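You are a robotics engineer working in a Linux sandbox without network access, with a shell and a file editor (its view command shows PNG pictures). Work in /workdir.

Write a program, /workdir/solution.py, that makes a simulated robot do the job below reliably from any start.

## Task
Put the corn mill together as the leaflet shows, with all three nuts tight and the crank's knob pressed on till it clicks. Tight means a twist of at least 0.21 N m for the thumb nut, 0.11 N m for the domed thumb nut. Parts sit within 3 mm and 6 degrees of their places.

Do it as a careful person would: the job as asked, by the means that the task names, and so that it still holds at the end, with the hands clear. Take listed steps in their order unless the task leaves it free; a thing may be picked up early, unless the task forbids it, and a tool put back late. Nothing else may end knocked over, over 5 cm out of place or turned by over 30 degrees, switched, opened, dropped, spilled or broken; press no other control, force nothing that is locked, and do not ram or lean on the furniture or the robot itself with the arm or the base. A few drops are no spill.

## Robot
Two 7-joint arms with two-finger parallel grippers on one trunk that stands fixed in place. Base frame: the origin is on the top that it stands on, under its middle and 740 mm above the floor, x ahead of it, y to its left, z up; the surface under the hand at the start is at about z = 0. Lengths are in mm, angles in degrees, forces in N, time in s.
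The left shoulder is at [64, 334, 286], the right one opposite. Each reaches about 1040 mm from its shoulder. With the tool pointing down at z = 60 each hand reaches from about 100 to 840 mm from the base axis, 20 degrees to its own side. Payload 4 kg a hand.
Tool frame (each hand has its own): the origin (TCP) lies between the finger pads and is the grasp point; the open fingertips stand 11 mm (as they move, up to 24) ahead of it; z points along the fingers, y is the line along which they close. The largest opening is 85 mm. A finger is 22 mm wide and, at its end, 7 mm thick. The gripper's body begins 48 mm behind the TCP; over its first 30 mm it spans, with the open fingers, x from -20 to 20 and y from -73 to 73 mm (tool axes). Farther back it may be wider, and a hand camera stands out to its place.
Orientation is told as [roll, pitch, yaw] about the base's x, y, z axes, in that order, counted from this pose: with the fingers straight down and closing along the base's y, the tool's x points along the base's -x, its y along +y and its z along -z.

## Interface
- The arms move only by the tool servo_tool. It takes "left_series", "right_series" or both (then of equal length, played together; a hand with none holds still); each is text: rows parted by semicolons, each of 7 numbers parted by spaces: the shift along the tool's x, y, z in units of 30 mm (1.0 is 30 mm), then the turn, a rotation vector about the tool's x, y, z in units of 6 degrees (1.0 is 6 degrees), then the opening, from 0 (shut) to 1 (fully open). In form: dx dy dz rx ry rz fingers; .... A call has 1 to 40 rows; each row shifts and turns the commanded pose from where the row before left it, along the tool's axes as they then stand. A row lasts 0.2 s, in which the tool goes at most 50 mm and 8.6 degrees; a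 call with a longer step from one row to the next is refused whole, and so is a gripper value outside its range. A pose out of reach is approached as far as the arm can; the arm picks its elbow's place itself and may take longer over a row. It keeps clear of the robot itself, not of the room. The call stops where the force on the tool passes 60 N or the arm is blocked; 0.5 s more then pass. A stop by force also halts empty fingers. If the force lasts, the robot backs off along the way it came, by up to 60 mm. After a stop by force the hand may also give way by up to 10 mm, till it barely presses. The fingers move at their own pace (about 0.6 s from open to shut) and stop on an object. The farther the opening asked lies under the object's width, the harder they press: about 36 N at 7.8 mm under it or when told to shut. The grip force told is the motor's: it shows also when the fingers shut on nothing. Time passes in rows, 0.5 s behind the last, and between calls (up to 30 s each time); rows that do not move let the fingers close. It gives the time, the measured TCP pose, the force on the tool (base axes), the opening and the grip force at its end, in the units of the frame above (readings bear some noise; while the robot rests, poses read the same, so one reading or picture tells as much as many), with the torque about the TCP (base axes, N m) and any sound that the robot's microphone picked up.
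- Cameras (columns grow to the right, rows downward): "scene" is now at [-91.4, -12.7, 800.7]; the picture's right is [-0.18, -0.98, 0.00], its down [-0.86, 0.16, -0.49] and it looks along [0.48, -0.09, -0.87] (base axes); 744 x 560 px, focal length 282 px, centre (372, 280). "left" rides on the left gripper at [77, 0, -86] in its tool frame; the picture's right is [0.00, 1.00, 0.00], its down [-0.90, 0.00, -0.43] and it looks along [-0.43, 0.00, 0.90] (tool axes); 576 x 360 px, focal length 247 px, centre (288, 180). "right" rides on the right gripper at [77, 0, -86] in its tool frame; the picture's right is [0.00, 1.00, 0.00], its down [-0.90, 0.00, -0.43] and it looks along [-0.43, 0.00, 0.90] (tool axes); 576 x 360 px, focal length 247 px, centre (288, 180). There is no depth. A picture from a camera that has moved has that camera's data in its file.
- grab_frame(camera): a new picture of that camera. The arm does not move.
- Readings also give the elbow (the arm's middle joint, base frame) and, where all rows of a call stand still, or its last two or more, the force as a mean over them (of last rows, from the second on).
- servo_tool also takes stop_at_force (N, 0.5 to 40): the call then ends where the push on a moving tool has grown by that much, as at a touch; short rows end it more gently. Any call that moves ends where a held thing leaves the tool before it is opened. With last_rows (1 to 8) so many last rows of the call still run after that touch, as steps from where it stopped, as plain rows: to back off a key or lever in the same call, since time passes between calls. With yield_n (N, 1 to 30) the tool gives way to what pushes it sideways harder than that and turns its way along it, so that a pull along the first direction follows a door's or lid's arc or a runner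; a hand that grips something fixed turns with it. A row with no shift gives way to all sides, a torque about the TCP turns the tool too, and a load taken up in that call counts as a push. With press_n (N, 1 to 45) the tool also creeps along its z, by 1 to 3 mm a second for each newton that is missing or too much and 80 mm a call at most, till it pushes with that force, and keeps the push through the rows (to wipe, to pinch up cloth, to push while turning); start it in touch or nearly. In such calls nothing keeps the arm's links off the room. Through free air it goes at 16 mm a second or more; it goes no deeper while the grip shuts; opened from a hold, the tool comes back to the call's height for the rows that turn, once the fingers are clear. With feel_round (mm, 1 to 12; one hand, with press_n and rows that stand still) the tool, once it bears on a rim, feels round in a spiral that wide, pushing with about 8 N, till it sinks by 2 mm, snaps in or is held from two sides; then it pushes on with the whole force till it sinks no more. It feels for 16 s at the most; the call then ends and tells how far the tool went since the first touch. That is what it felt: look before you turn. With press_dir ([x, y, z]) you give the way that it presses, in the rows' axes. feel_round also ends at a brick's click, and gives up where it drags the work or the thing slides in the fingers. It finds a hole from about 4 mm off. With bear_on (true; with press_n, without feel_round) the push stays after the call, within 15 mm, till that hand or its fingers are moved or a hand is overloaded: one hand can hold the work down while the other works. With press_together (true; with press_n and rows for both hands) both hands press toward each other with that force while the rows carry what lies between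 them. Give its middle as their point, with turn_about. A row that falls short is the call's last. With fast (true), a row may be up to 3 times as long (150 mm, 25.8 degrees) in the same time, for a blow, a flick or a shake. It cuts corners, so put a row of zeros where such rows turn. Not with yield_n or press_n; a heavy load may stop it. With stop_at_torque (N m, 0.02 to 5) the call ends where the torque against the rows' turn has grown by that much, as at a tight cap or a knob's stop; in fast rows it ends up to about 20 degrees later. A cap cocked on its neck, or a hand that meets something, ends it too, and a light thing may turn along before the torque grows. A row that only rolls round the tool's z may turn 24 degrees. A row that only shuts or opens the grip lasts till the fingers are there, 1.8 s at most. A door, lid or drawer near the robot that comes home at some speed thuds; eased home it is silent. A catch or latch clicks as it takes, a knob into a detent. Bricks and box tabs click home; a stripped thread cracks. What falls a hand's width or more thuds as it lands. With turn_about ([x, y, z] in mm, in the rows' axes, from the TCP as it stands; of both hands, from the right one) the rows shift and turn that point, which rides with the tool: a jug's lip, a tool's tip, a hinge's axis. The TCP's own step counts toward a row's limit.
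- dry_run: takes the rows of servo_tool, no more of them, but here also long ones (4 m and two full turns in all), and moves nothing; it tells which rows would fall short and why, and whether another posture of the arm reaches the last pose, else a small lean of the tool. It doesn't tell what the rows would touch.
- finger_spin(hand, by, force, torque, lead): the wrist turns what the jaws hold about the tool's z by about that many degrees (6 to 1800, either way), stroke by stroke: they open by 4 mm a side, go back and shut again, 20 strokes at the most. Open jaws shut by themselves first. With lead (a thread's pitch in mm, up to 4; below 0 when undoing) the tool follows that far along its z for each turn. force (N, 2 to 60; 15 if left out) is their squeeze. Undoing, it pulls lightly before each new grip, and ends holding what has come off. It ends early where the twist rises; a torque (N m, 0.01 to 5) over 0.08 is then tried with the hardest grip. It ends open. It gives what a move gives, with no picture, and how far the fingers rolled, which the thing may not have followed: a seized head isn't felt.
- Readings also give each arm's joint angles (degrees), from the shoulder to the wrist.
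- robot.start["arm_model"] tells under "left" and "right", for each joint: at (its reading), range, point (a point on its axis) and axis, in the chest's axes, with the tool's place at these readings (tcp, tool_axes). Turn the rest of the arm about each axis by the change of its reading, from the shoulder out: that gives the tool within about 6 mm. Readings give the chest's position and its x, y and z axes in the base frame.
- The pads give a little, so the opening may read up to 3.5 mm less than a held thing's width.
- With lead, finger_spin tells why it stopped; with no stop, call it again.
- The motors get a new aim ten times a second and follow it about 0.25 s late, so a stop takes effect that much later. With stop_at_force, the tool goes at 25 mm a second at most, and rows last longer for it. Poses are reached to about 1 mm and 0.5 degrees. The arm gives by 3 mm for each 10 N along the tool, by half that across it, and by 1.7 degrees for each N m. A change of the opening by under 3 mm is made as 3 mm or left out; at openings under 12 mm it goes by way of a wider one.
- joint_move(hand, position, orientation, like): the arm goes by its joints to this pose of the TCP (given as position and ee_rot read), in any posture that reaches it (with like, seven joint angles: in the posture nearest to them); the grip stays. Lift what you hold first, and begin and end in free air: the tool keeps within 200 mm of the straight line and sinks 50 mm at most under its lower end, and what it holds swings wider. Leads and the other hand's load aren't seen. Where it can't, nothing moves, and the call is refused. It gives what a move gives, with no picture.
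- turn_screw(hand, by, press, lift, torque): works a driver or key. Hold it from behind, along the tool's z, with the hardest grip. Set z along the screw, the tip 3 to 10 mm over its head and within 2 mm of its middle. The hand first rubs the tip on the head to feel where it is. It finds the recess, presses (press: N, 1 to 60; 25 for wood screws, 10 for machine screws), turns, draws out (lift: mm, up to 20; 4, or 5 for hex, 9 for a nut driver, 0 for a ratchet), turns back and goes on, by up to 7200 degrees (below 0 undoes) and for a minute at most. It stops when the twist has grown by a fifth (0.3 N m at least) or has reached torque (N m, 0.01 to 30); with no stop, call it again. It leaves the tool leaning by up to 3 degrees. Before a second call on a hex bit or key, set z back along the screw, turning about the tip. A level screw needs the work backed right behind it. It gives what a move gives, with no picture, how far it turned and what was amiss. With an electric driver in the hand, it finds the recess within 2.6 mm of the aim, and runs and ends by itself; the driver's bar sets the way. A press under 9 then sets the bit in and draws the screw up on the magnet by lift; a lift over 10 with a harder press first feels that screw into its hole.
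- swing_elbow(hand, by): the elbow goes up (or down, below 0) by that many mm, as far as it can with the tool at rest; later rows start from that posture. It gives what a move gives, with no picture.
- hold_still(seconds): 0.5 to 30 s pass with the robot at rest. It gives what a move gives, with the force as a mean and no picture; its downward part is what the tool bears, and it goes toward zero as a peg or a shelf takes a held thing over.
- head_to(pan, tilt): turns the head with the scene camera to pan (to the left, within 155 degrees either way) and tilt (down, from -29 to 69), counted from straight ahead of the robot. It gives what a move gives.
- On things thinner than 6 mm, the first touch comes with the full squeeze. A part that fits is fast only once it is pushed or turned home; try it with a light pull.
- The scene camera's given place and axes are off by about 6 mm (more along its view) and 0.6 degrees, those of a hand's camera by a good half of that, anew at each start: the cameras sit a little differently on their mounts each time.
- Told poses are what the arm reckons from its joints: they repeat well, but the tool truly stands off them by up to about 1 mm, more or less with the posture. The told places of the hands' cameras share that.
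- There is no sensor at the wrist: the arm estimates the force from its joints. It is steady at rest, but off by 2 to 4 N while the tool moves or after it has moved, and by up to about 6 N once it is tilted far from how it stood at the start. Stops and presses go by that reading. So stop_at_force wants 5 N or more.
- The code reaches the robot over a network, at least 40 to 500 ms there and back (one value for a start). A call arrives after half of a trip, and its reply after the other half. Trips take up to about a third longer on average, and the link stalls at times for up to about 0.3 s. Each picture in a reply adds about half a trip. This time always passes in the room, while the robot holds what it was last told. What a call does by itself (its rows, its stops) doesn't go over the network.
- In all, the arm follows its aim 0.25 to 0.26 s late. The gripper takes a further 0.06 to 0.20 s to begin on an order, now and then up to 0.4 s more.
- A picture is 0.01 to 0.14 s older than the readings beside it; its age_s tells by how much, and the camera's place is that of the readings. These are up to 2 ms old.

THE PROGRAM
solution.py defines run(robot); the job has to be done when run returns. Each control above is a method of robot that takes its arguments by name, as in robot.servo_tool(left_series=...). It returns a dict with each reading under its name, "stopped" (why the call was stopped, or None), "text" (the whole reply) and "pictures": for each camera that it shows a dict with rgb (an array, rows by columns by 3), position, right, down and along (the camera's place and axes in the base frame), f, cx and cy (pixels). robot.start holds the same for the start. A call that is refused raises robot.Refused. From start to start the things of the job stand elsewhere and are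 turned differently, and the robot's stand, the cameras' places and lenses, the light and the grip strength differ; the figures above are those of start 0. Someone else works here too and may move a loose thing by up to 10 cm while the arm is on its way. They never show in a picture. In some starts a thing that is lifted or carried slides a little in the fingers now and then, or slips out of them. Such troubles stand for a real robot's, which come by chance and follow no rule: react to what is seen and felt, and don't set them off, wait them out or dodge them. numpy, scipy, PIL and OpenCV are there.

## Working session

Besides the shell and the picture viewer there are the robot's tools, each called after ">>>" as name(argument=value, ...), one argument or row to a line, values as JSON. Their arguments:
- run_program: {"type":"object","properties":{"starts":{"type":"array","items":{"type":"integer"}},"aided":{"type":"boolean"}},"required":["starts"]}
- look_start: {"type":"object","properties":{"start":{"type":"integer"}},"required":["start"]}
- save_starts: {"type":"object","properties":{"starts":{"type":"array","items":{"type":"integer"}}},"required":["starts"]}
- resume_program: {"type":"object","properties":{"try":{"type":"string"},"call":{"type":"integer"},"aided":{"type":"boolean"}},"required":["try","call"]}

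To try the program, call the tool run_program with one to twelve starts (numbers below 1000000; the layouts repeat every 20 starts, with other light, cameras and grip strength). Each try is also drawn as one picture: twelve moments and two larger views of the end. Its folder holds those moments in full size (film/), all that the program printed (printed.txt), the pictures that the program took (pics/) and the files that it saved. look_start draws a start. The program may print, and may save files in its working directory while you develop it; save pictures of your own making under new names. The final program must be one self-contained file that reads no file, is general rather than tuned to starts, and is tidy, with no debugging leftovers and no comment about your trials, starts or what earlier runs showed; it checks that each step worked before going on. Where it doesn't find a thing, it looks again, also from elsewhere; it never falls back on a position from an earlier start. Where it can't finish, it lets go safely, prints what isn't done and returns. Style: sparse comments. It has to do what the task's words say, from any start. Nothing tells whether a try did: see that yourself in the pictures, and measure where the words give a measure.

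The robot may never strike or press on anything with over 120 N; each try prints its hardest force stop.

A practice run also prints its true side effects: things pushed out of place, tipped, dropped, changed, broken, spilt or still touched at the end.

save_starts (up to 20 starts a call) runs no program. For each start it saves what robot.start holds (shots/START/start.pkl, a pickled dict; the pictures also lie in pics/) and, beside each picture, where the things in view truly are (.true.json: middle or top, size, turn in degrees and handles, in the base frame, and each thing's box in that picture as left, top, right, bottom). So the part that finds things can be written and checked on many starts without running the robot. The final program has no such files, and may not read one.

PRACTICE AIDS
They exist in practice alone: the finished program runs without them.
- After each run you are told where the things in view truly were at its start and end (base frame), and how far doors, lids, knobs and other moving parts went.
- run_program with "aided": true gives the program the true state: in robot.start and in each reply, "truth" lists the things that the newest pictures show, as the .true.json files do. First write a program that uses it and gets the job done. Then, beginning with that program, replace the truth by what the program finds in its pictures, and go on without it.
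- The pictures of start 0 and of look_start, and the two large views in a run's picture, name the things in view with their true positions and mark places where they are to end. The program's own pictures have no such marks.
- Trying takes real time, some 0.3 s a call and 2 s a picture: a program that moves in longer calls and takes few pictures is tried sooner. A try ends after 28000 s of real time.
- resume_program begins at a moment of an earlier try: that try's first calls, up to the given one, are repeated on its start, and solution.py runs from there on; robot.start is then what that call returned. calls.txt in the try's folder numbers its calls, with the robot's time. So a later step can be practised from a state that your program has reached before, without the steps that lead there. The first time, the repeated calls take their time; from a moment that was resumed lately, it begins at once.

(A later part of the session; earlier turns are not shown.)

```bash
cd /workdir; mkdir -p dev; cat > dev/base.py <<'E'
import math
import numpy as np
import cv2
from scipy.spatial.transform import Rotation as Rot

R0 = np.diag([-1.0, 1.0, -1.0])
CAM_AT = np.array([77.0, 0.0, -86.0])
CAM_ALONG = np.array([-0.4306, 0.0, 0.9025])

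def rot_of(rpy):
    return Rot.from_euler('xyz', rpy, degrees=True).as_matrix() @ R0

def rpy_of(R):
    return Rot.from_matrix(R @ R0).as_euler('xyz', degrees=True)

class Arm:
    def __init__(s, robot, name):
        s.r, s.n = robot, name
        s.take(robot.start)
        s.open = 1.0
    def take(s, o):
        s.o = o
        s.p = np.array(o[s.n + '_position'], float)
        s.R = rot_of(o[s.n + '_ee_rot'])
        s.q = np.array(o[s.n + '_joint angles'], float)
        s.F = np.array(o[s.n + '_contact_force'], float)
        s.gap = o[s.n + '_finger_gap']
    def rows(s, way, step=45, turn=8):
        p, R = s.p, s.R
        out = []
        for (p1, R1, g) in way:
            p1 = np.array(p1, float)
            rv = Rot.from_matrix(R.T @ R1).as_rotvec()
            n = max(1, math.ceil(np.linalg.norm(p1 - p) / step), math.ceil(np.degrees(np.linalg.norm(rv)) / turn))
            d = (p1 - p) / n
            dR = Rot.from_rotvec(rv / n).as_matrix()
            for i in range(n):
                out.append([*(R.T @ d / 30), *(np.degrees(rv) / n / 6), g])
                R = R @ dR
            p = p1
        return out
    def play(s, rows, **kw):
        for i in range(0, len(rows), 40):
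            txt = '; '.join(' '.join('%.5f' % v for v in r) for r in rows[i:i + 40])
            o = s.r.servo_tool(**{s.n + '_series': txt}, **kw)
            s.take(o)
            if o['stopped']:
                print('STOP', o['stopped'])
                break
        return o
    def go(s, p, R=None, g=None, step=45, turn=8, **kw):
        if g is not None: s.open = g
        return s.play(s.rows([(p, s.R if R is None else R, s.open)], step, turn), **kw)
E
cat dev/base.py > solution.py; cat >> solution.py <<'E'

def run(robot):
    L = Arm(robot, 'left')
    R = rot_of([0, -35, 3])
    a = R @ CAM_ALONG
    print(a)
    first = True
    for (x, z) in [(640, 225), (600, 140), (560, 60)]:
        for y in (110, -20, -150):
            tgt = np.array([x, y, z], float)
            cam = tgt - a * 190
            p = cam - R @ CAM_AT
            if z < 100: p[2] += 60; p[0] += 0
            o = L.go(p, R)
            if first: print(o['text'], o.keys(), o['pictures'].keys()); first = False
            print(p.round(1), L.p)
            o = robot.grab_frame(camera='left')
    print(o['text'], o.keys())
E
```

```text
(no output)
```

>>> look_start(
  start=10,
)

```text
time: 0.0
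left_position: [541.4, -49.5, 308.1]
left_ee_rot: [0.0, 0.0, 0.0]
left_contact_force: [0.0, 0.0, 0.0]
left_wrist_torque: [0.0, 0.0, 0.0]
left_finger_gap: 85.2
left_finger_force: 0.1
left_joint angles: [39.3, 45.5, 3.6, 37.7, -2.6, 96.9, 143.0]
left_elbow: [296.0, 144.1, 580.2]
right_position: [418.2, -574.7, 285.5]
right_ee_rot: [0.0, 0.0, 0.1]
right_contact_force: [0.0, 0.0, 0.0]
right_wrist_torque: [0.0, 0.0, 0.0]
right_finger_gap: 85.2
right_finger_force: 0.0
right_joint angles: [-16.6, 18.9, 24.9, 89.0, -8.1, 73.9, -137.4]
right_elbow: [190.8, -375.1, 683.1]
chest position: [-0.1, -0.1, 285.7]
chest axes: [[1.0, 0.0, 0.0], [0.0, 1.0, 0.0], [0.0, 0.0, 1.0]]
head pan, tilt: [-3.9, 59.1]
pictures: runs/002_start10/pics/000_scene.png, runs/002_start10/pics/000_right.png, runs/002_start10/pics/000_left.png
```

>>> run_program(
  starts=[0],
  aided=true,
)

```text
start 0: the program ran to its end; ended at 23 s after 18 calls; force stops 0; side effects: none; picture: runs/003_start0/film.png
truly, at the start (base frame, mm): corn mill case middle [357.0, -110.0, 88.0], turned 163.0 degrees; meal drawer middle [201.0, 141.0, 22.0], turned 153.0 degrees; ring burr middle [569.0, 269.0, 13.0], turned -39.0 degrees; spindle middle [287.0, 338.0, 84.0], turned -64.0 degrees; cone burr middle [351.0, 259.0, 16.0], turned -48.0 degrees; hopper middle [422.0, 103.0, 29.0], turned -154.0 degrees; bridge middle [425.0, -459.0, 6.0], turned -6.0 degrees; brass bush middle [207.0, -322.0, 12.0], turned 102.0 degrees; crank middle [320.0, -362.0, 16.0], turned 149.0 degrees; sleeve middle [449.0, 219.0, 38.0], turned -91.0 degrees; sleeve middle [407.0, 334.0, 38.0], turned -100.0 degrees; thumb nut middle [154.0, -329.0, 8.0], turned 38.0 degrees; thumb nut middle [258.0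, -463.0, 8.0], turned -56.0 degrees; crank knob middle [253.0, -253.0, 15.0], turned -2.0 degrees; leaflet middle [620.0, -20.0, 133.0], turned -87.0 degrees
truly, at the end (base frame, mm): corn mill case middle [357.0, -110.0, 88.0], turned 163.0 degrees; meal drawer middle [201.0, 141.0, 22.0], turned 153.0 degrees; ring burr middle [569.0, 269.0, 13.0], turned -39.0 degrees; spindle middle [287.0, 338.0, 84.0], turned -64.0 degrees; cone burr middle [351.0, 259.0, 16.0], turned -48.0 degrees; hopper middle [422.0, 103.0, 29.0], turned -154.0 degrees; bridge middle [425.0, -459.0, 6.0], turned -6.0 degrees; brass bush middle [207.0, -322.0, 12.0], turned 102.0 degrees; crank middle [320.0, -362.0, 16.0], turned 149.0 degrees; sleeve middle [449.0, 219.0, 38.0], turned -91.0 degrees; sleeve middle [407.0, 334.0, 38.0], turned -100.0 degrees; thumb nut middle [154.0, -329.0, 8.0], turned 38.0 degrees; thumb nut middle [258.0, -463.0, 8.0], turned -56.0 degrees; crank knob middle [253.0, -253.0, 15.0], turned -2.0 degrees; leaflet middle [620.0, -20.0, 133.0], turned -87.0 degrees
[ 0.86918678  0.04555215 -0.49230271]
time: 1.8
left_position: [587.6, 107.1, 292.7]
left_ee_rot: [-0.1, -35.0, 2.9]
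left_contact_force: [-1.6, -0.2, -0.3]
left_wrist_torque: [-0.03, -0.17, 0.25]
left_finger_gap: 85.3
left_finger_force: 0.0
left_joint angles: [31.7, 19.1, -2.1, 96.8, 33.5, 39.5, 122.0]
left_elbow: [180.0, 261.9, 682.8]
right_position: [400.6, -518.2, 328.3]
right_ee_rot: [0.0, 0.0, 0.0]
right_contact_force: [-0.2, 0.0, 0.3]
right_wrist_torque: [0.01, 0.01, -0.01]
right_finger_gap: 85.3
right_finger_force: 0.1
right_joint angles: [-1.5, 11.8, 34.6, 91.0, -6.8, 79.3, -143.2]
right_elbow: [148.8, -339.1, 697.1]
left joints allow a turn about the tool's z of: [60.0, -360.0]
chest position: [-0.0, 0.0, 286.0]
chest axes: [[1.0, 0.0, 0.0], [0.0, 1.0, 0.0], [0.0, 0.0, 1.0]]
head pan, tilt: [-10.4, 61.0] dict_keys(['stopped', 'text', 'time', 'left_position', 'left_ee_rot', 'left_contact_force', 'left_wrist_torque', 'left_finger_gap', 'left_finger_force', 'left_joint angles', 'left_elbow', 'right_position', 'right_ee_rot', 'right_contact_force', 'right_wrist_torque', 'right_finger_gap', 'right_finger_force', 'right_joint angles', 'right_elbow', "left joints allow a turn about the tool's z of", 'chest position', 'chest axes', 'head pan, tilt', 'truth', 'pictures']) dict_keys([])
[587.1 107.2 292.3] [587.6 107.1 292.7]
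[587.1 -22.8 292.3] [587.9 -21.5 292.1]
[ 587.1 -152.8  292.3] [ 587.2 -153.7  292.7]
[547.1 107.2 207.3] [548.4 106.  206.3]
[547.1 -22.8 207.3] [546.9 -23.  206.7]
[ 547.1 -152.8  207.3] [ 547.4 -151.   208.6]
[507.1 107.2 187.3] [506.9 106.  187.8]
[507.1 -22.8 187.3] [507.3 -21.5 187.4]
[ 507.1 -152.8  187.3] [ 506.9 -153.3  186.2]
taken dict_keys(['stopped', 'text', 'taken', 'truth', 'pictures'])
```

```bash
cd /workdir; ls runs/003_start0 runs/003_start0/pics; cat runs/003_start0/calls.txt | cut -c1-200; cat > dev/mont.py <<'E'
import sys
from PIL import Image, ImageDraw
def mont(files,out,cols=3,rot=False,scale=1.0,crop=None):
    ims=[Image.open(f).convert('RGB') for f in files]
    if crop: ims=[i.crop(crop) for i in ims]
    if rot: ims=[i.rotate(180) for i in ims]
    ims=[i.resize((int(i.width*scale),int(i.height*scale)),Image.LANCZOS) for i in ims]
    w=max(i.width for i in ims);h=max(i.height for i in ims)
    M=Image.new('RGB',(cols*w,-(-len(ims)//cols)*h))
    for k,i in enumerate(ims):
        ImageDraw.Draw(i).text((3,3),files[k].split('/')[-1],fill=(255,255,0))
        M.paste(i,((k%cols)*w,(k//cols)*h))
    M.save(out)
if __name__=='__main__':
    import argparse
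    a=argparse.ArgumentParser();a.add_argument('f',nargs='+');a.add_argument('-o',default='m.png');a.add_argument('-c',type=int,default=3);a.add_argument('-r',action='store_true');a.add_argument('-s',type=float,default=1.0);a.add_argument('--crop',type=int,nargs=4)
    a=a.parse_args();mont(a.f,a.o,a.c,a.r,a.s,a.crop)
E
python3 dev/mont.py -r runs/003_start0/pics/*left.png
```

```text
runs/003_start0:
calls.txt
film
film.png
pics
printed.txt
solution.py

runs/003_start0/pics:
000_left.json
000_left.png
000_right.json
000_right.png
000_scene.json
000_scene.png
002_left.json
002_left.png
004_left.json
004_left.png
007_left.json
007_left.png
009_left.json
009_left.png
012_left.json
012_left.png
014_left.json
014_left.png
017_left.json
017_left.png
019_left.json
019_left.png
021_left.json
021_left.png
1 1.8 s servo_tool
2 2.1 s grab_frame
3 4.5 s servo_tool
4 4.8 s grab_frame
5 6.4 s servo_tool
6 6.7 s grab_frame
7 9.9 s servo_tool
8 10.2 s grab_frame
9 12.0 s servo_tool
10 12.3 s grab_frame
11 14.7 s servo_tool
12 15.0 s grab_frame
13 17.9 s servo_tool
14 18.2 s grab_frame
15 20.6 s servo_tool
16 20.9 s grab_frame
17 22.5 s servo_tool
18 22.8 s grab_frame
```

View /workdir/m.png

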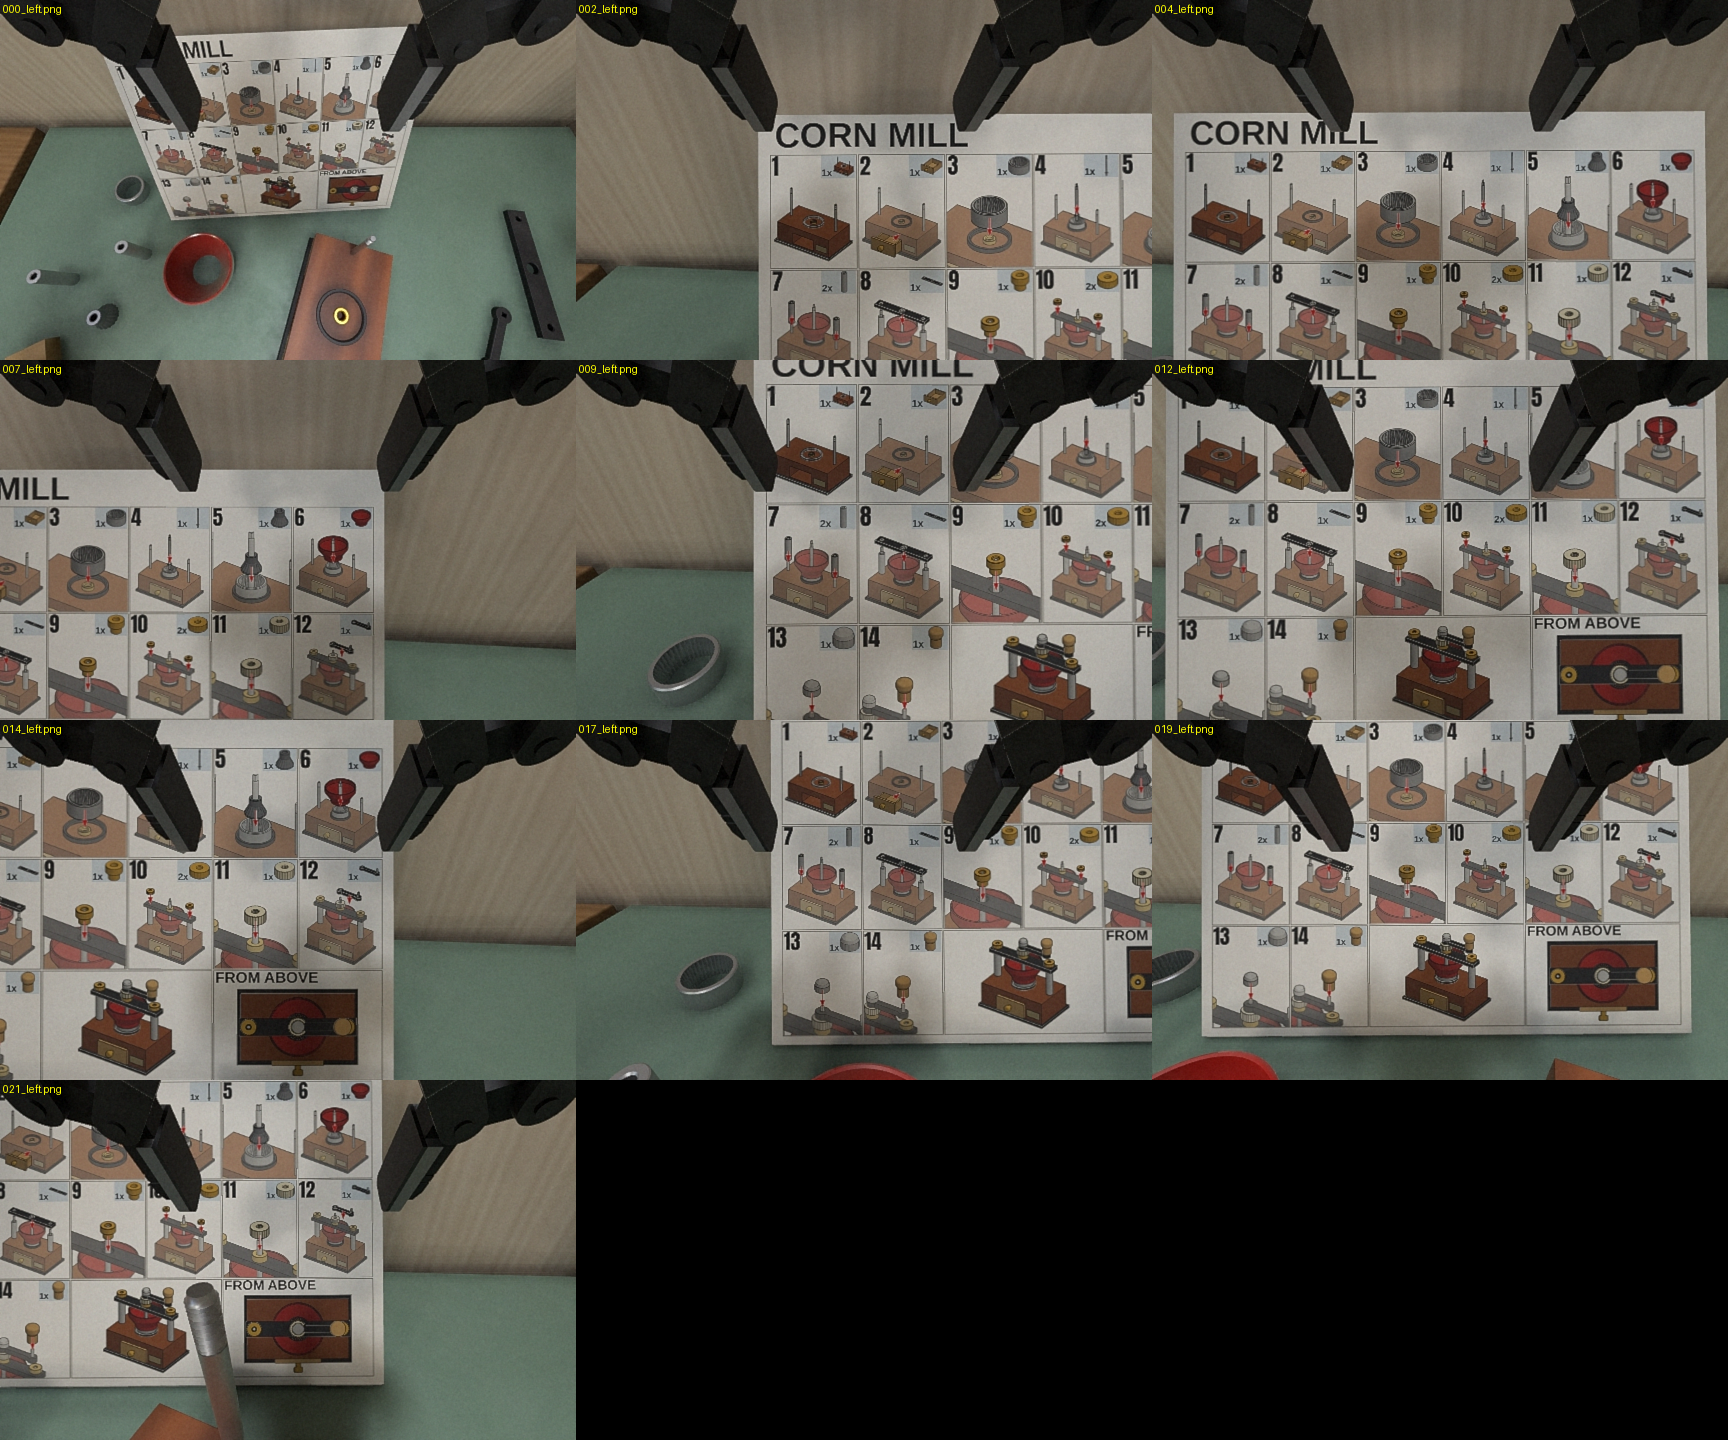

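```bash
cd /workdir; python3 -c "
from PIL import Image
a=Image.open('runs/003_start0/pics/004_left.png').rotate(180).crop((20,140,560,360)).resize((1890,770),Image.LANCZOS)
b=Image.open('runs/003_start0/pics/012_left.png').rotate(180).crop((20,140,560,360)).resize((1890,770),Image.LANCZOS)
M=Image.new('RGB',(1890,1540));M.paste(a,(0,0));M.paste(b,(0,770));M.save('m.png')
a=Image.open('runs/003_start0/pics/014_left.png').rotate(180).crop((40,130,400,360)).resize((1440,920),Image.LANCZOS);a.save('m1.png')
"
```

```text
(no output)
```

View /workdir/m.png

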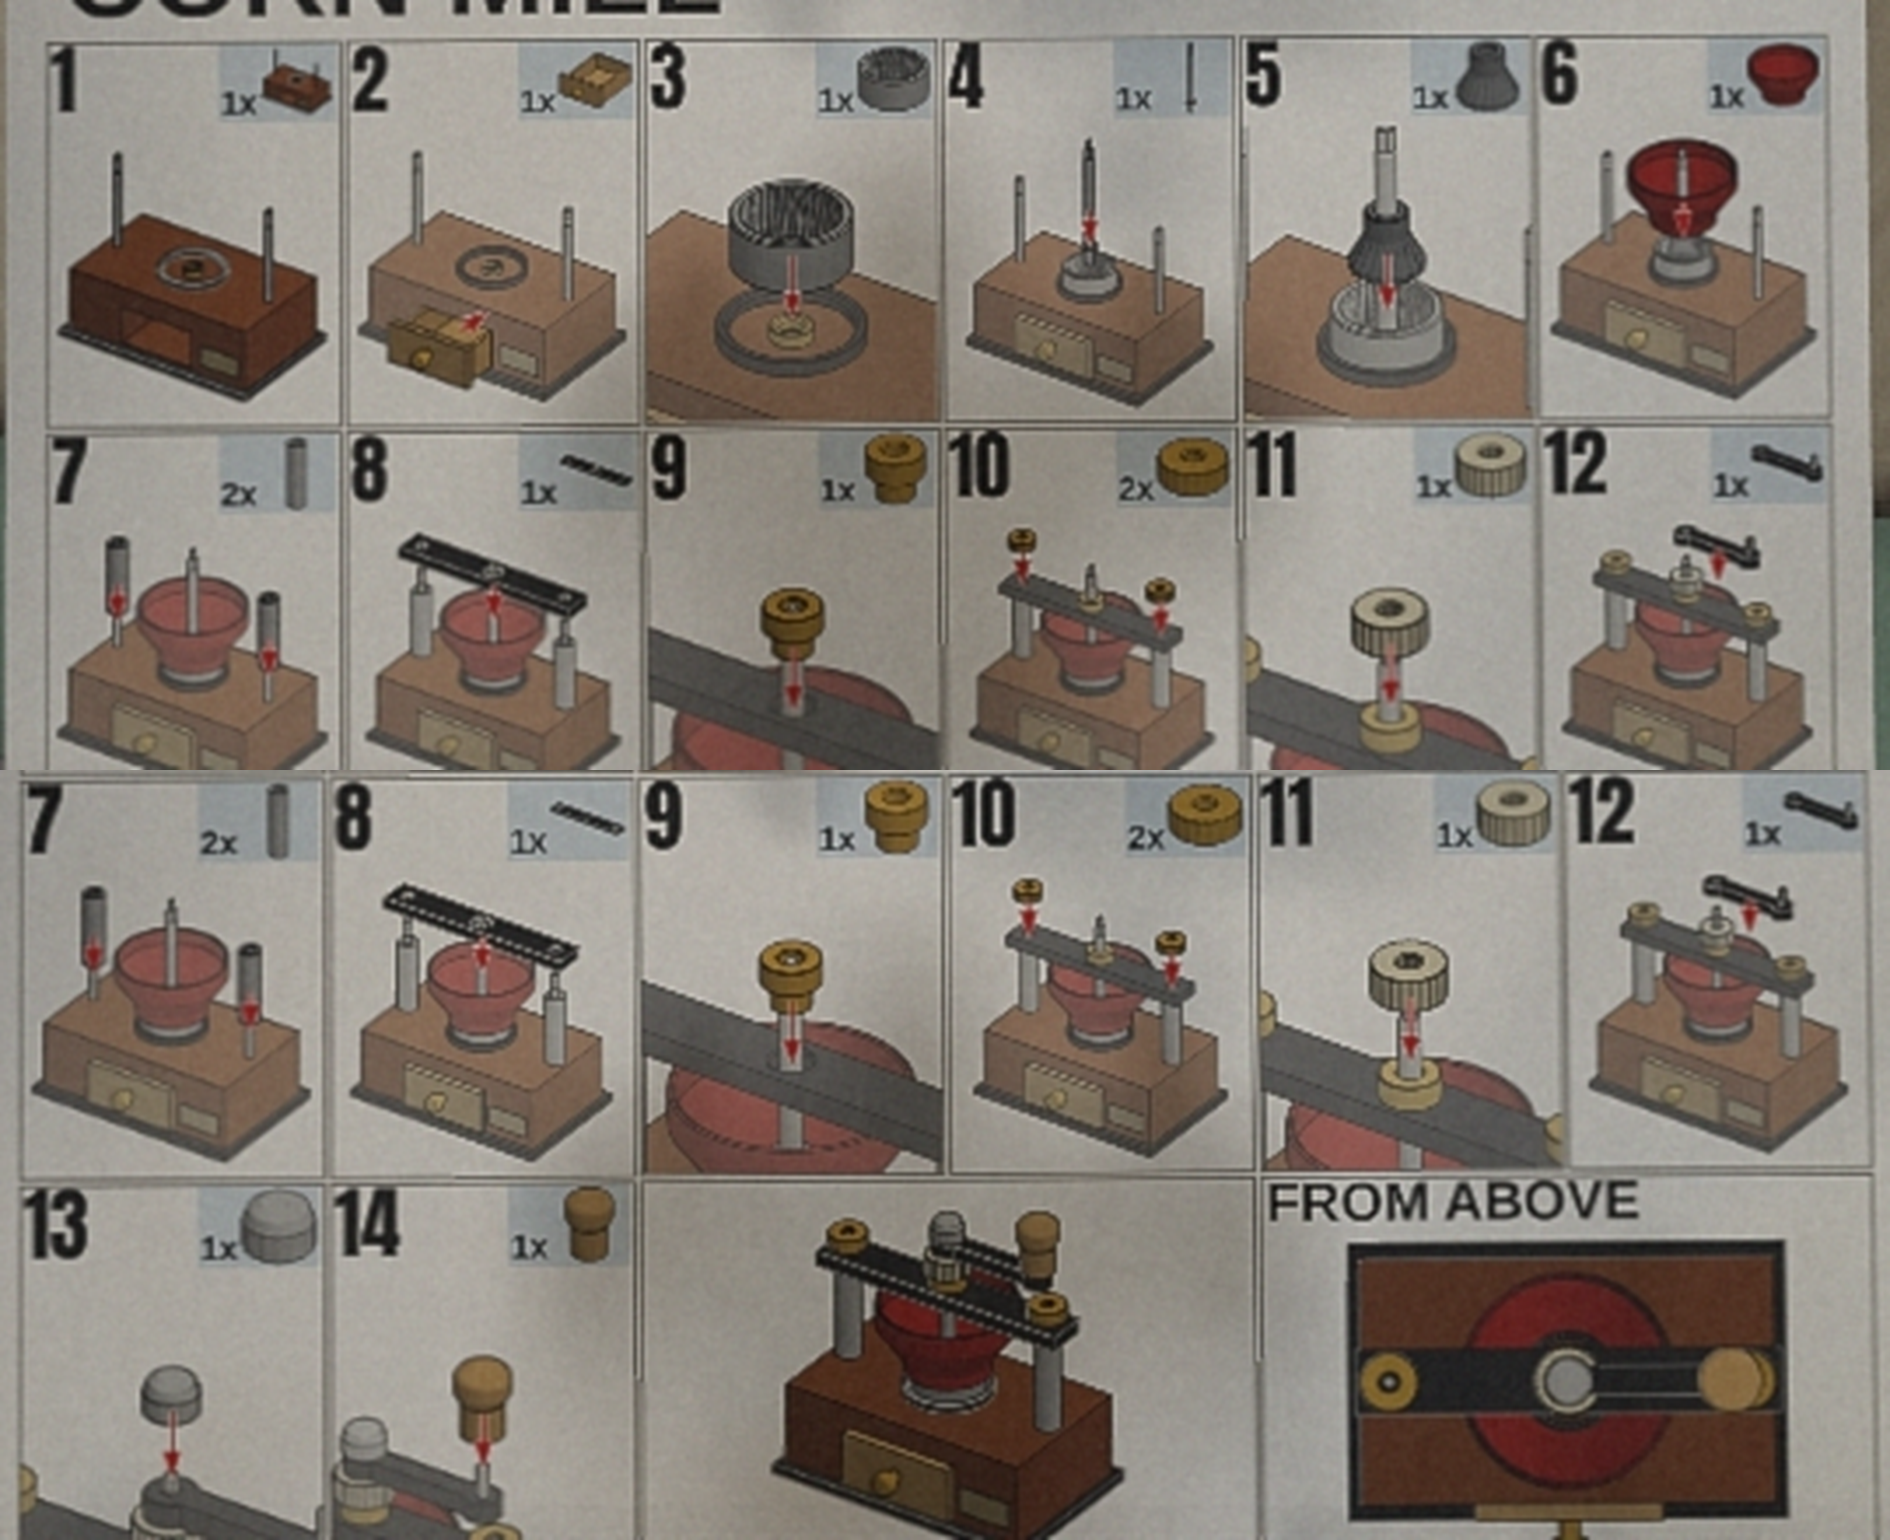

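View /workdir/runs/003_start0/film.png

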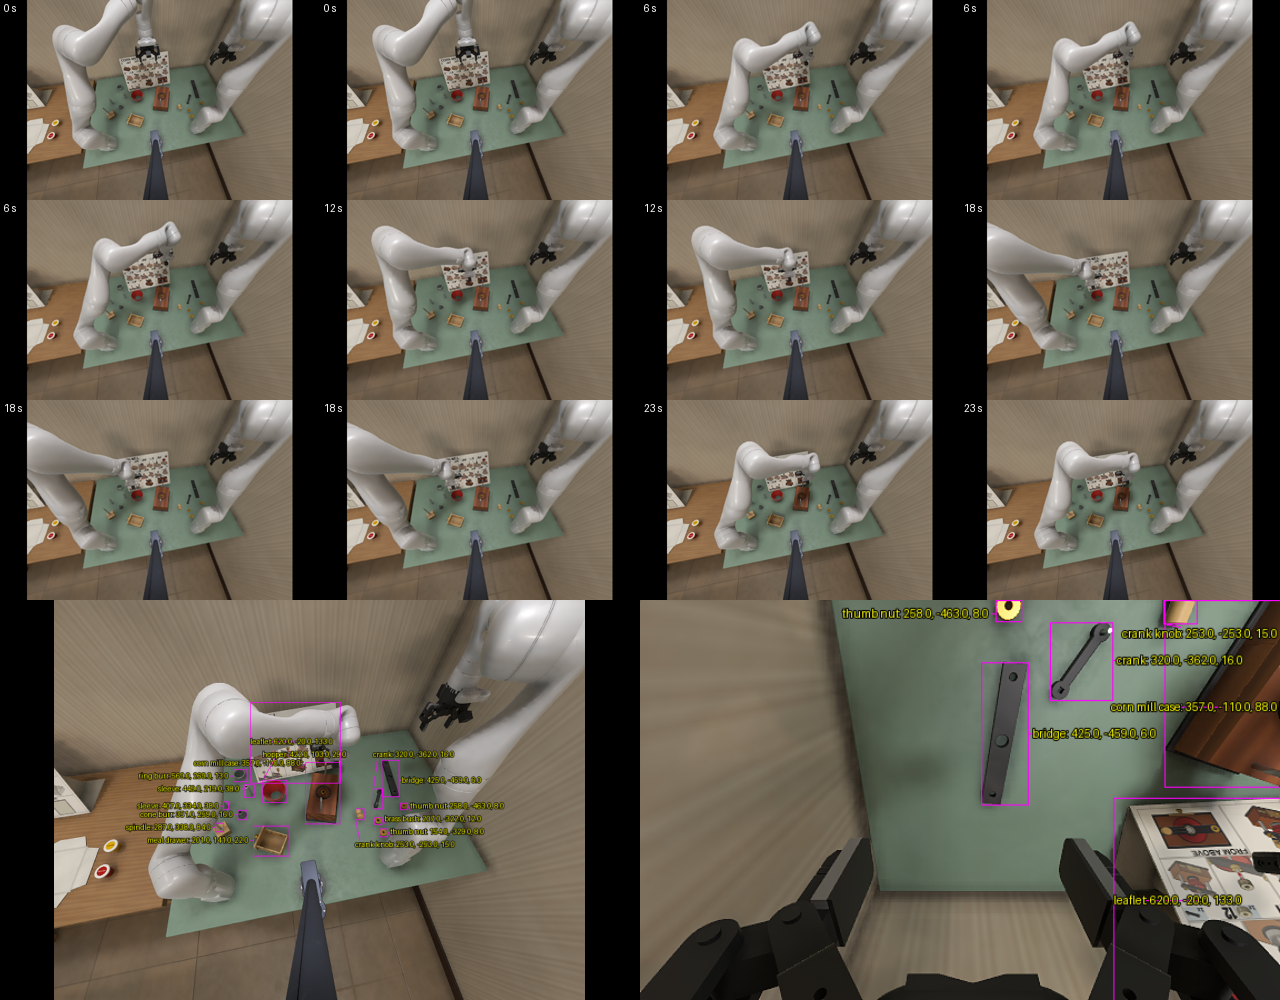

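```bash
cd /workdir; cat dev/base.py > solution.py; cat >> solution.py <<'E'

import pickle
def run(robot):
    A = {n: Arm(robot, n) for n in ('left', 'right')}
    T = {}
    for t in robot.start['truth'] if isinstance(robot.start['truth'], list) else sum(robot.start['truth'].values(), []):
        T[(t['name'], tuple(t['centre']))] = t
    print(type(robot.start['truth']))
    log = []
    def snap(a, tag):
        o = robot.hold_still(seconds=0.5); a.take(o)
        o = robot.grab_frame(camera=a.n)
        pic = o['pictures'][a.n]
        log.append(dict(tag=tag, hand=a.n, p=a.p.copy(), R=a.R.copy(), q=a.q.copy(), pic=pic, truth=o.get('truth')))
        print(tag, a.p, a.q)
    for a in A.values():
        a.go([a.p[0], a.p[1], 330])
    A['right'].go([400, -450, 330])
    for hand in ('left', 'right'):
        a = A[hand]
        for (name, c), t in T.items():
            if name == 'leaflet': continue
            if (c[1] > 0) != (hand == 'left'): continue
            top = t['foot_top_z'][1]
            for yaw in (0, 70, -70):
                R = rot_of([0, 0, yaw])
                z = max(top + 25, 100 if hand == 'left' else 45)
                if name == 'corn mill case': z = 200
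                if c[1] > 380: z = max(z, 185)
                p = np.array([c[0], c[1], z]) - R @ np.array([25, 0, 0])
                if yaw == 0: a.go([a.p[0], a.p[1], 300]); a.go([p[0], p[1], 300], R)
                a.go(p, R)
                snap(a, name)
        a.go([a.p[0], a.p[1], 330])
        a.go([400, 450 if hand == 'left' else -450, 330], rot_of([0, 0, 0]))
    pickle.dump(log, open('log.pkl', 'wb'))
E
```

```text
(no output)
```

>>> run_program(
  starts=[3],
  aided=true,
)

```text
start 3: the program ran to its end; ended at 239 s after 183 calls; force stops 1, the hardest at 62 N; side effects: none; picture: runs/004_start3/film.png
truly, at the start (base frame, mm): corn mill case middle [428.0, 1.0, 88.0], turned -93.0 degrees; meal drawer middle [122.0, 99.0, 22.0], turned 158.0 degrees; ring burr middle [234.0, 433.0, 13.0], turned -7.0 degrees; spindle middle [455.0, 462.0, 84.0], turned -89.0 degrees; cone burr middle [376.0, 511.0, 16.0], turned 4.0 degrees; hopper middle [393.0, 234.0, 29.0], turned -109.0 degrees; bridge middle [545.0, -250.0, 6.0], turned 14.0 degrees; brass bush middle [255.0, -53.0, 12.0], turned -124.0 degrees; setting ring middle [359.0, -303.0, 8.0], turned -18.0 degrees; crank middle [373.0, -189.0, 16.0], turned 33.0 degrees; sleeve middle [517.0, 369.0, 38.0], turned -87.0 degrees; sleeve middle [402.0, 403.0, 38.0], turned -56.0 degrees; thumb nut middle [464.0, -142.0, 8.0], turned 90.0 degrees; thumb nut middle [321.0, 117.0, 8.0], turned 82.0 degrees; domed thumb nut middle [518.0, -384.0, 10.0], turned 172.0 degrees; crank knob middle [280.0, -192.0, 15.0], turned 21.0 degrees
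truly, at the end (base frame, mm): corn mill case middle [445.0, 3.0, 88.0], turned -86.0 degrees; meal drawer middle [122.0, 99.0, 22.0], turned 158.0 degrees; ring burr middle [234.0, 433.0, 13.0], turned -7.0 degrees; spindle middle [455.0, 462.0, 84.0], turned -89.0 degrees; cone burr middle [376.0, 511.0, 16.0], turned 4.0 degrees; hopper middle [393.0, 234.0, 29.0], turned -109.0 degrees; bridge middle [545.0, -250.0, 6.0], turned 14.0 degrees; brass bush middle [255.0, -53.0, 12.0], turned -124.0 degrees; setting ring middle [359.0, -303.0, 8.0], turned -18.0 degrees; crank middle [373.0, -189.0, 16.0], turned 33.0 degrees; sleeve middle [517.0, 369.0, 38.0], turned -87.0 degrees; sleeve middle [402.0, 403.0, 38.0], turned -56.0 degrees; thumb nut middle [464.0, -142.0, 8.0], turned 90.0 degrees; thumb nut middle [321.0, 117.0, 8.0], turned 82.0 degrees; domed thumb nut middle [518.0, -384.0, 10.0], turned 172.0 degrees; crank knob middle [280.0, -192.0, 15.0], turned 21.0 degrees
w 2 (right hand): the arm was blocked (forearm on something outside); the commanded pose is now the measured one
setting ring [ 363.6 -256.1  296.4] [ -30.2   66.5 -129.4  105.4   52.4  116.4   78.1]
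STOP stopped in row 2 (right hand): the arm was blocked (forearm on something outside); the commanded pose is now the measured one
setting ring [ 364.4 -252.4  287.3] [ -30.2   66.7 -127.8  106.3   52.9  114.8   82.3]
STOP stopped in row 2 (right hand): the arm was blocked; the commanded pose is now the measured one
setting ring [ 363.1 -248.9  283.4] [ -30.3   66.7 -127.2  106.8   52.9  113.6   81.9]
STOP stopped in row 1 (right hand): the arm was blocked (forearm on something outside); the commanded pose is now the measured one
crank [ 398.7 -187.9   57.5] [-23.3  74.2 -89.2 119.2  76.8  81.5  85. ]
crank [ 382.  -165.9   57. ] [-18.5  79.6 -94.4 119.9  78.7  88.8 148.5]
crank [ 381.8 -212.7   56.4] [-26.9  66.8 -83.  123.3  73.4  71.9  17.7]
thumb nut [ 489.6 -123.2   74.5] [-16.9  72.  -84.2  99.3  72.4  77.  100.6]
STOP stopped in row 3 (right hand): the force on the tool passed its limit at 62 N (the readings are from after the stop); the commanded pose is now the measured one
thumb nut [ 495.  -121.9   76.9] [-17.1  72.  -84.4  98.3  72.   76.9 110.4]
thumb nut [ 465.8 -167.1   43.1] [-18.9  64.8 -72.3 107.9  70.9  65.5  31.3]
STOP stopped in row 8 (right hand): the arm was blocked (upper arm on something outside); the commanded pose is now the measured one
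STOP stopped in row 3 (right hand): the arm was blocked (upper arm on something outside); the commanded pose is now the measured one
domed thumb nut [ 528.1 -306.2  282. ] [-36.   56.1 -97.5  81.4  58.1 101.  114.7]
STOP stopped in row 3 (right hand): the arm was blocked (upper arm on something outside); the commanded pose is now the measured one
domed thumb nut [ 527.9 -305.1  276. ] [-35.8  56.5 -97.8  82.9  59.4 100.6 119. ]
STOP stopped in row 2 (right hand): the arm was blocked (upper arm on something outside); the commanded pose is now the measured one
domed thumb nut [ 526.8 -301.7  265.2] [-35.8  56.6 -96.7  84.7  59.6  98.8 115.8]
crank knob [ 302.8 -189.5   59.9] [-19.1  56.  -77.9 134.3  70.8  58.6  73.9]
crank knob [ 289.1 -168.3   58.9] [-14.4  64.4 -85.5 134.2  73.6  69.3 134.2]
crank knob [ 288.1 -215.9   58.6] [-19.2  45.  -67.4 138.9  68.2  44.9   9. ]
STOP stopped in row 3 (right hand): the arm was blocked (upper arm on something outside); the commanded pose is now the measured one
```

```bash
cd /workdir; cat runs/004_start3/printed.txt; ls runs/004_start3 
```

```text
<class 'list'>
STOP stopped in row 4 (right hand): the arm was blocked (upper arm on something outside); the commanded pose is now the measured one
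corn mill case [452.7   0.6 200.1] [ 20.9  36.6 -32.6  81.2  20.1  67.8 124.6]
corn mill case [437.5  24.7 200. ] [ 28.5  30.4 -16.   87.6   9.   63.2  63.4]
corn mill case [436.  -22.3 199.5] [ 12.3  46.6 -60.3  80.1  40.5  76.3 175.6]
meal drawer [146.8  98.8 100.8] [ -75.6  -20.7 -129.6  137.9  -31.1   32.5  151.1]
meal drawer [129.8 122.4 100.3] [ -58.3  -26.6 -107.4  141.8  -43.1   38.5   95.7]
meal drawer [129.4  77.4  99.6] [-106.1  -16.4 -175.   136.7   -2.1   26.8  176. ]
ring burr [258.4 434.2 184.3] [ -91.6   49.6 -111.   132.3   47.3   76.5  136.4]
ring burr [243.6 457.1 185. ] [-107.6   32.8 -101.2  131.9   37.2   61.5   94.5]
ring burr [241.8 409.2 185.4] [ -72.7   69.7 -130.1  135.9   47.1   99.5  175.3]
spindle [479.9 461.8 184.7] [-59.8  64.4 -96.4  97.   64.   92.7 140.9]
spindle [463.2 485.5 184.4] [-64.9  54.6 -85.6  98.3  55.2  81.6  80.4]
spindle [463.2 444.8 184.7] [ -52.4   82.8 -119.8  101.2   75.9  117.4  175.2]
cone burr [401.2 511.3 185.4] [ -74.3   65.1 -102.5  106.8   62.7   93.9  143.7]
cone burr [384.7 534.5 184.6] [-80.6  54.3 -91.3 106.8  54.8  81.6  86.3]
cone burr [383.7 493.6 184.7] [ -65.6   82.7 -123.2  111.4   69.5  117.3  175.4]
hopper [418.2 233.1  99.9] [-32.1  61.  -84.5 116.4  65.6  72.6 100.9]
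hopper [401.7 257.5  99.8] [-34.2  49.  -73.5 120.1  57.8  59.2  39.3]
hopper [402.  210.7  99.8] [-28.   70.  -93.8 117.6  70.3  83.9 160.8]
sleeve [543.  369.5 102. ] [-43.1  67.2 -82.   94.2  67.7  80.9 132.4]
sleeve [526.1 393.2 101. ] [-45.6  58.8 -71.8  97.2  59.6  70.6  68.8]
sleeve [525.2 350.1 101.1] [ -36.4   93.9 -116.6   98.2   90.5  117.   175.5]
sleeve [427.2 403.6 185.7] [-59.9  59.4 -97.9 108.6  58.5  87.2 130.2]
sleeve [410.6 425.7 184.3] [-66.2  46.6 -86.4 110.9  49.4  73.3  72.8]
sleeve [409.4 379.6 184.1] [ -46.9   82.7 -123.8  113.    68.2  117.4  175.4]
thumb nut [345.  117.5 100.3] [-10.4  53.8 -78.4 118.9  61.1  64.7  82.1]
thumb nut [330.2 139.8 100.6] [ -9.2  40.1 -64.6 123.4  50.2  49.3  22.9]
thumb nut [330.1  94.2  99.7] [ -6.3  64.1 -88.4 118.   67.2  77.  141.2]
STOP stopped in row 1 (right hand): the arm was blocked (upper arm on something outside); the commanded pose is now the measured one
bridge [ 569.7 -250.7   44.5] [-21.9  61.2 -58.5  89.9  57.2  62.7 128.4]
bridge [ 555.6 -229.    45.4] [ -23.7   91.5 -102.3   91.8   91.2  102.6  175.3]
STOP stopped in row 17 (right hand): the arm was blocked (forearm on something outside); the commanded pose is now the measured one
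bridge [ 550.2 -261.3   41.4] [-29.   87.3 -96.1  93.4  86.1  96.   50.7]
brass bush [279.5 -52.3  48.6] [  5.9  66.9 -80.8 121.7  74.2  70.7  56.9]
brass bush [263.8 -29.9  48.7] [  9.7  73.8 -87.1 119.9  77.   79.2 122. ]
brass bush [263.6 -76.6  48.3] [  5.8  58.1 -73.5 127.2  71.6  59.4 -13.2]
STOP stopped in row 9 (right hand): the arm was blocked (forearm on something outside); the commanded pose is now the measured one
STOP stopped in row 2 (right hand): the arm was blocked (forearm on something outside); the commanded pose is now the measured one
setting ring [ 363.6 -256.1  296.4] [ -30.2   66.5 -129.4  105.4   52.4  116.4   78.1]
STOP stopped in row 2 (right hand): the arm was blocked (forearm on something outside); the commanded pose is now the measured one
setting ring [ 364.4 -252.4  287.3] [ -30.2   66.7 -127.8  106.3   52.9  114.8   82.3]
STOP stopped in row 2 (right hand): the arm was blocked; the commanded pose is now the measured one
setting ring [ 363.1 -248.9  283.4] [ -30.3   66.7 -127.2  106.8   52.9  113.6   81.9]
STOP stopped in row 1 (right hand): the arm was blocked (forearm on something outside); the commanded pose is now the measured one
crank [ 398.7 -187.9   57.5] [-23.3  74.2 -89.2 119.2  76.8  81.5  85. ]
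crank [ 382.  -165.9   57. ] [-18.5  79.6 -94.4 119.9  78.7  88.8 148.5]
crank [ 381.8 -212.7   56.4] [-26.9  66.8 -83.  123.3  73.4  71.9  17.7]
thumb nut [ 489.6 -123.2   74.5] [-16.9  72.  -84.2  99.3  72.4  77.  100.6]
STOP stopped in row 3 (right hand): the force on the tool passed its limit at 62 N (the readings are from after the stop); the commanded pose is now the measured one
thumb nut [ 495.  -121.9   76.9] [-17.1  72.  -84.4  98.3  72.   76.9 110.4]
thumb nut [ 465.8 -167.1   43.1] [-18.9  64.8 -72.3 107.9  70.9  65.5  31.3]
STOP stopped in row 8 (right hand): the arm was blocked (upper arm on something outside); the commanded pose is now the measured one
STOP stopped in row 3 (right hand): the arm was blocked (upper arm on something outside); the commanded pose is now the measured one
domed thumb nut [ 528.1 -306.2  282. ] [-36.   56.1 -97.5  81.4  58.1 101.  114.7]
STOP stopped in row 3 (right hand): the arm was blocked (upper arm on something outside); the commanded pose is now the measured one
domed thumb nut [ 527.9 -305.1  276. ] [-35.8  56.5 -97.8  82.9  59.4 100.6 119. ]
STOP stopped in row 2 (right hand): the arm was blocked (upper arm on something outside); the commanded pose is now the measured one
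domed thumb nut [ 526.8 -301.7  265.2] [-35.8  56.6 -96.7  84.7  59.6  98.8 115.8]
crank knob [ 302.8 -189.5   59.9] [-19.1  56.  -77.9 134.3  70.8  58.6  73.9]
crank knob [ 289.1 -168.3   58.9] [-14.4  64.4 -85.5 134.2  73.6  69.3 134.2]
crank knob [ 288.1 -215.9   58.6] [-19.2  45.  -67.4 138.9  68.2  44.9   9. ]
STOP stopped in row 3 (right hand): the arm was blocked (upper arm on something outside); the commanded pose is now the measured one
calls.txt
film
film.png
log.pkl
pics
printed.txt
solution.py
```

View /workdir/runs/004_start3/film.png

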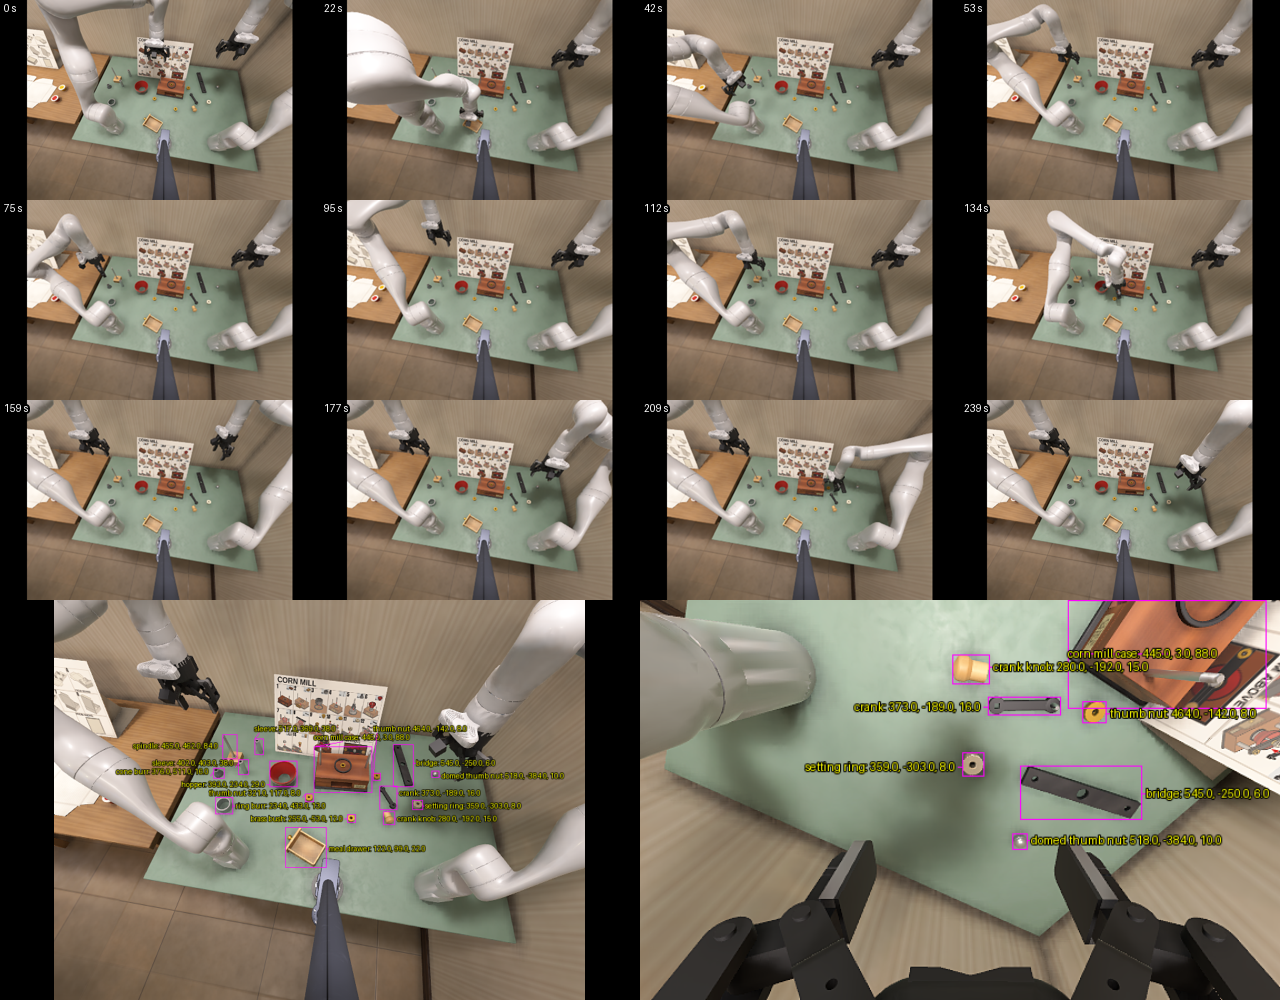

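```bash
cd /workdir; cat > dev/crops.py <<'E'
import pickle,sys,numpy as np,cv2
log=pickle.load(open(sys.argv[1],'rb'))
names=sys.argv[2].split(',')
def proj(pic,P):
    d=np.array(P)-pic['position']
    return np.array([pic['cx']+pic['f']*(d@pic['right'])/(d@pic['along']),pic['cy']+pic['f']*(d@pic['down'])/(d@pic['along'])]),d@pic['along']
tiles=[]
for e in log:
    if e['tag'] not in names: continue
    pic=e['pic']
    ts=[t for t in e['truth'] if t['name']==e['tag']]
    if not ts: continue
    t=min(ts,key=lambda t:np.linalg.norm(np.array(t['centre'])-e['p']))
    l,tp,r,b=t['box']; h=max(r-l,b-tp)/2+8; cx,cy=(l+r)/2,(tp+b)/2
    S=460; k=S/(2*h)
    M=np.array([[-k,0,S/2+k*cx],[0,-k,S/2+k*cy]])
    im=cv2.warpAffine(pic['rgb'],M,(S,S),flags=cv2.INTER_CUBIC)
    cv2.putText(im,'%s x%.1f'%(e['tag'],k),(3,15),0,0.5,(255,255,0))
    tiles.append(im)
while len(tiles)%4: tiles.append(np.zeros_like(tiles[0]))
cv2.imwrite('m.png',np.vstack([np.hstack(tiles[i:i+4]) for i in range(0,len(tiles),4)])[...,::-1])
E
python3 dev/crops.py runs/004_start3/log.pkl "corn mill case,meal drawer,spindle,hopper"
```

```text
Traceback (most recent call last):
  File "/workdir/dev/crops.py", line 14, in <module>
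    l,tp,r,b=t['box']; h=max(r-l,b-tp)/2+8; cx,cy=(l+r)/2,(tp+b)/2
             ~^^^^^^^
KeyError: 'box'
```

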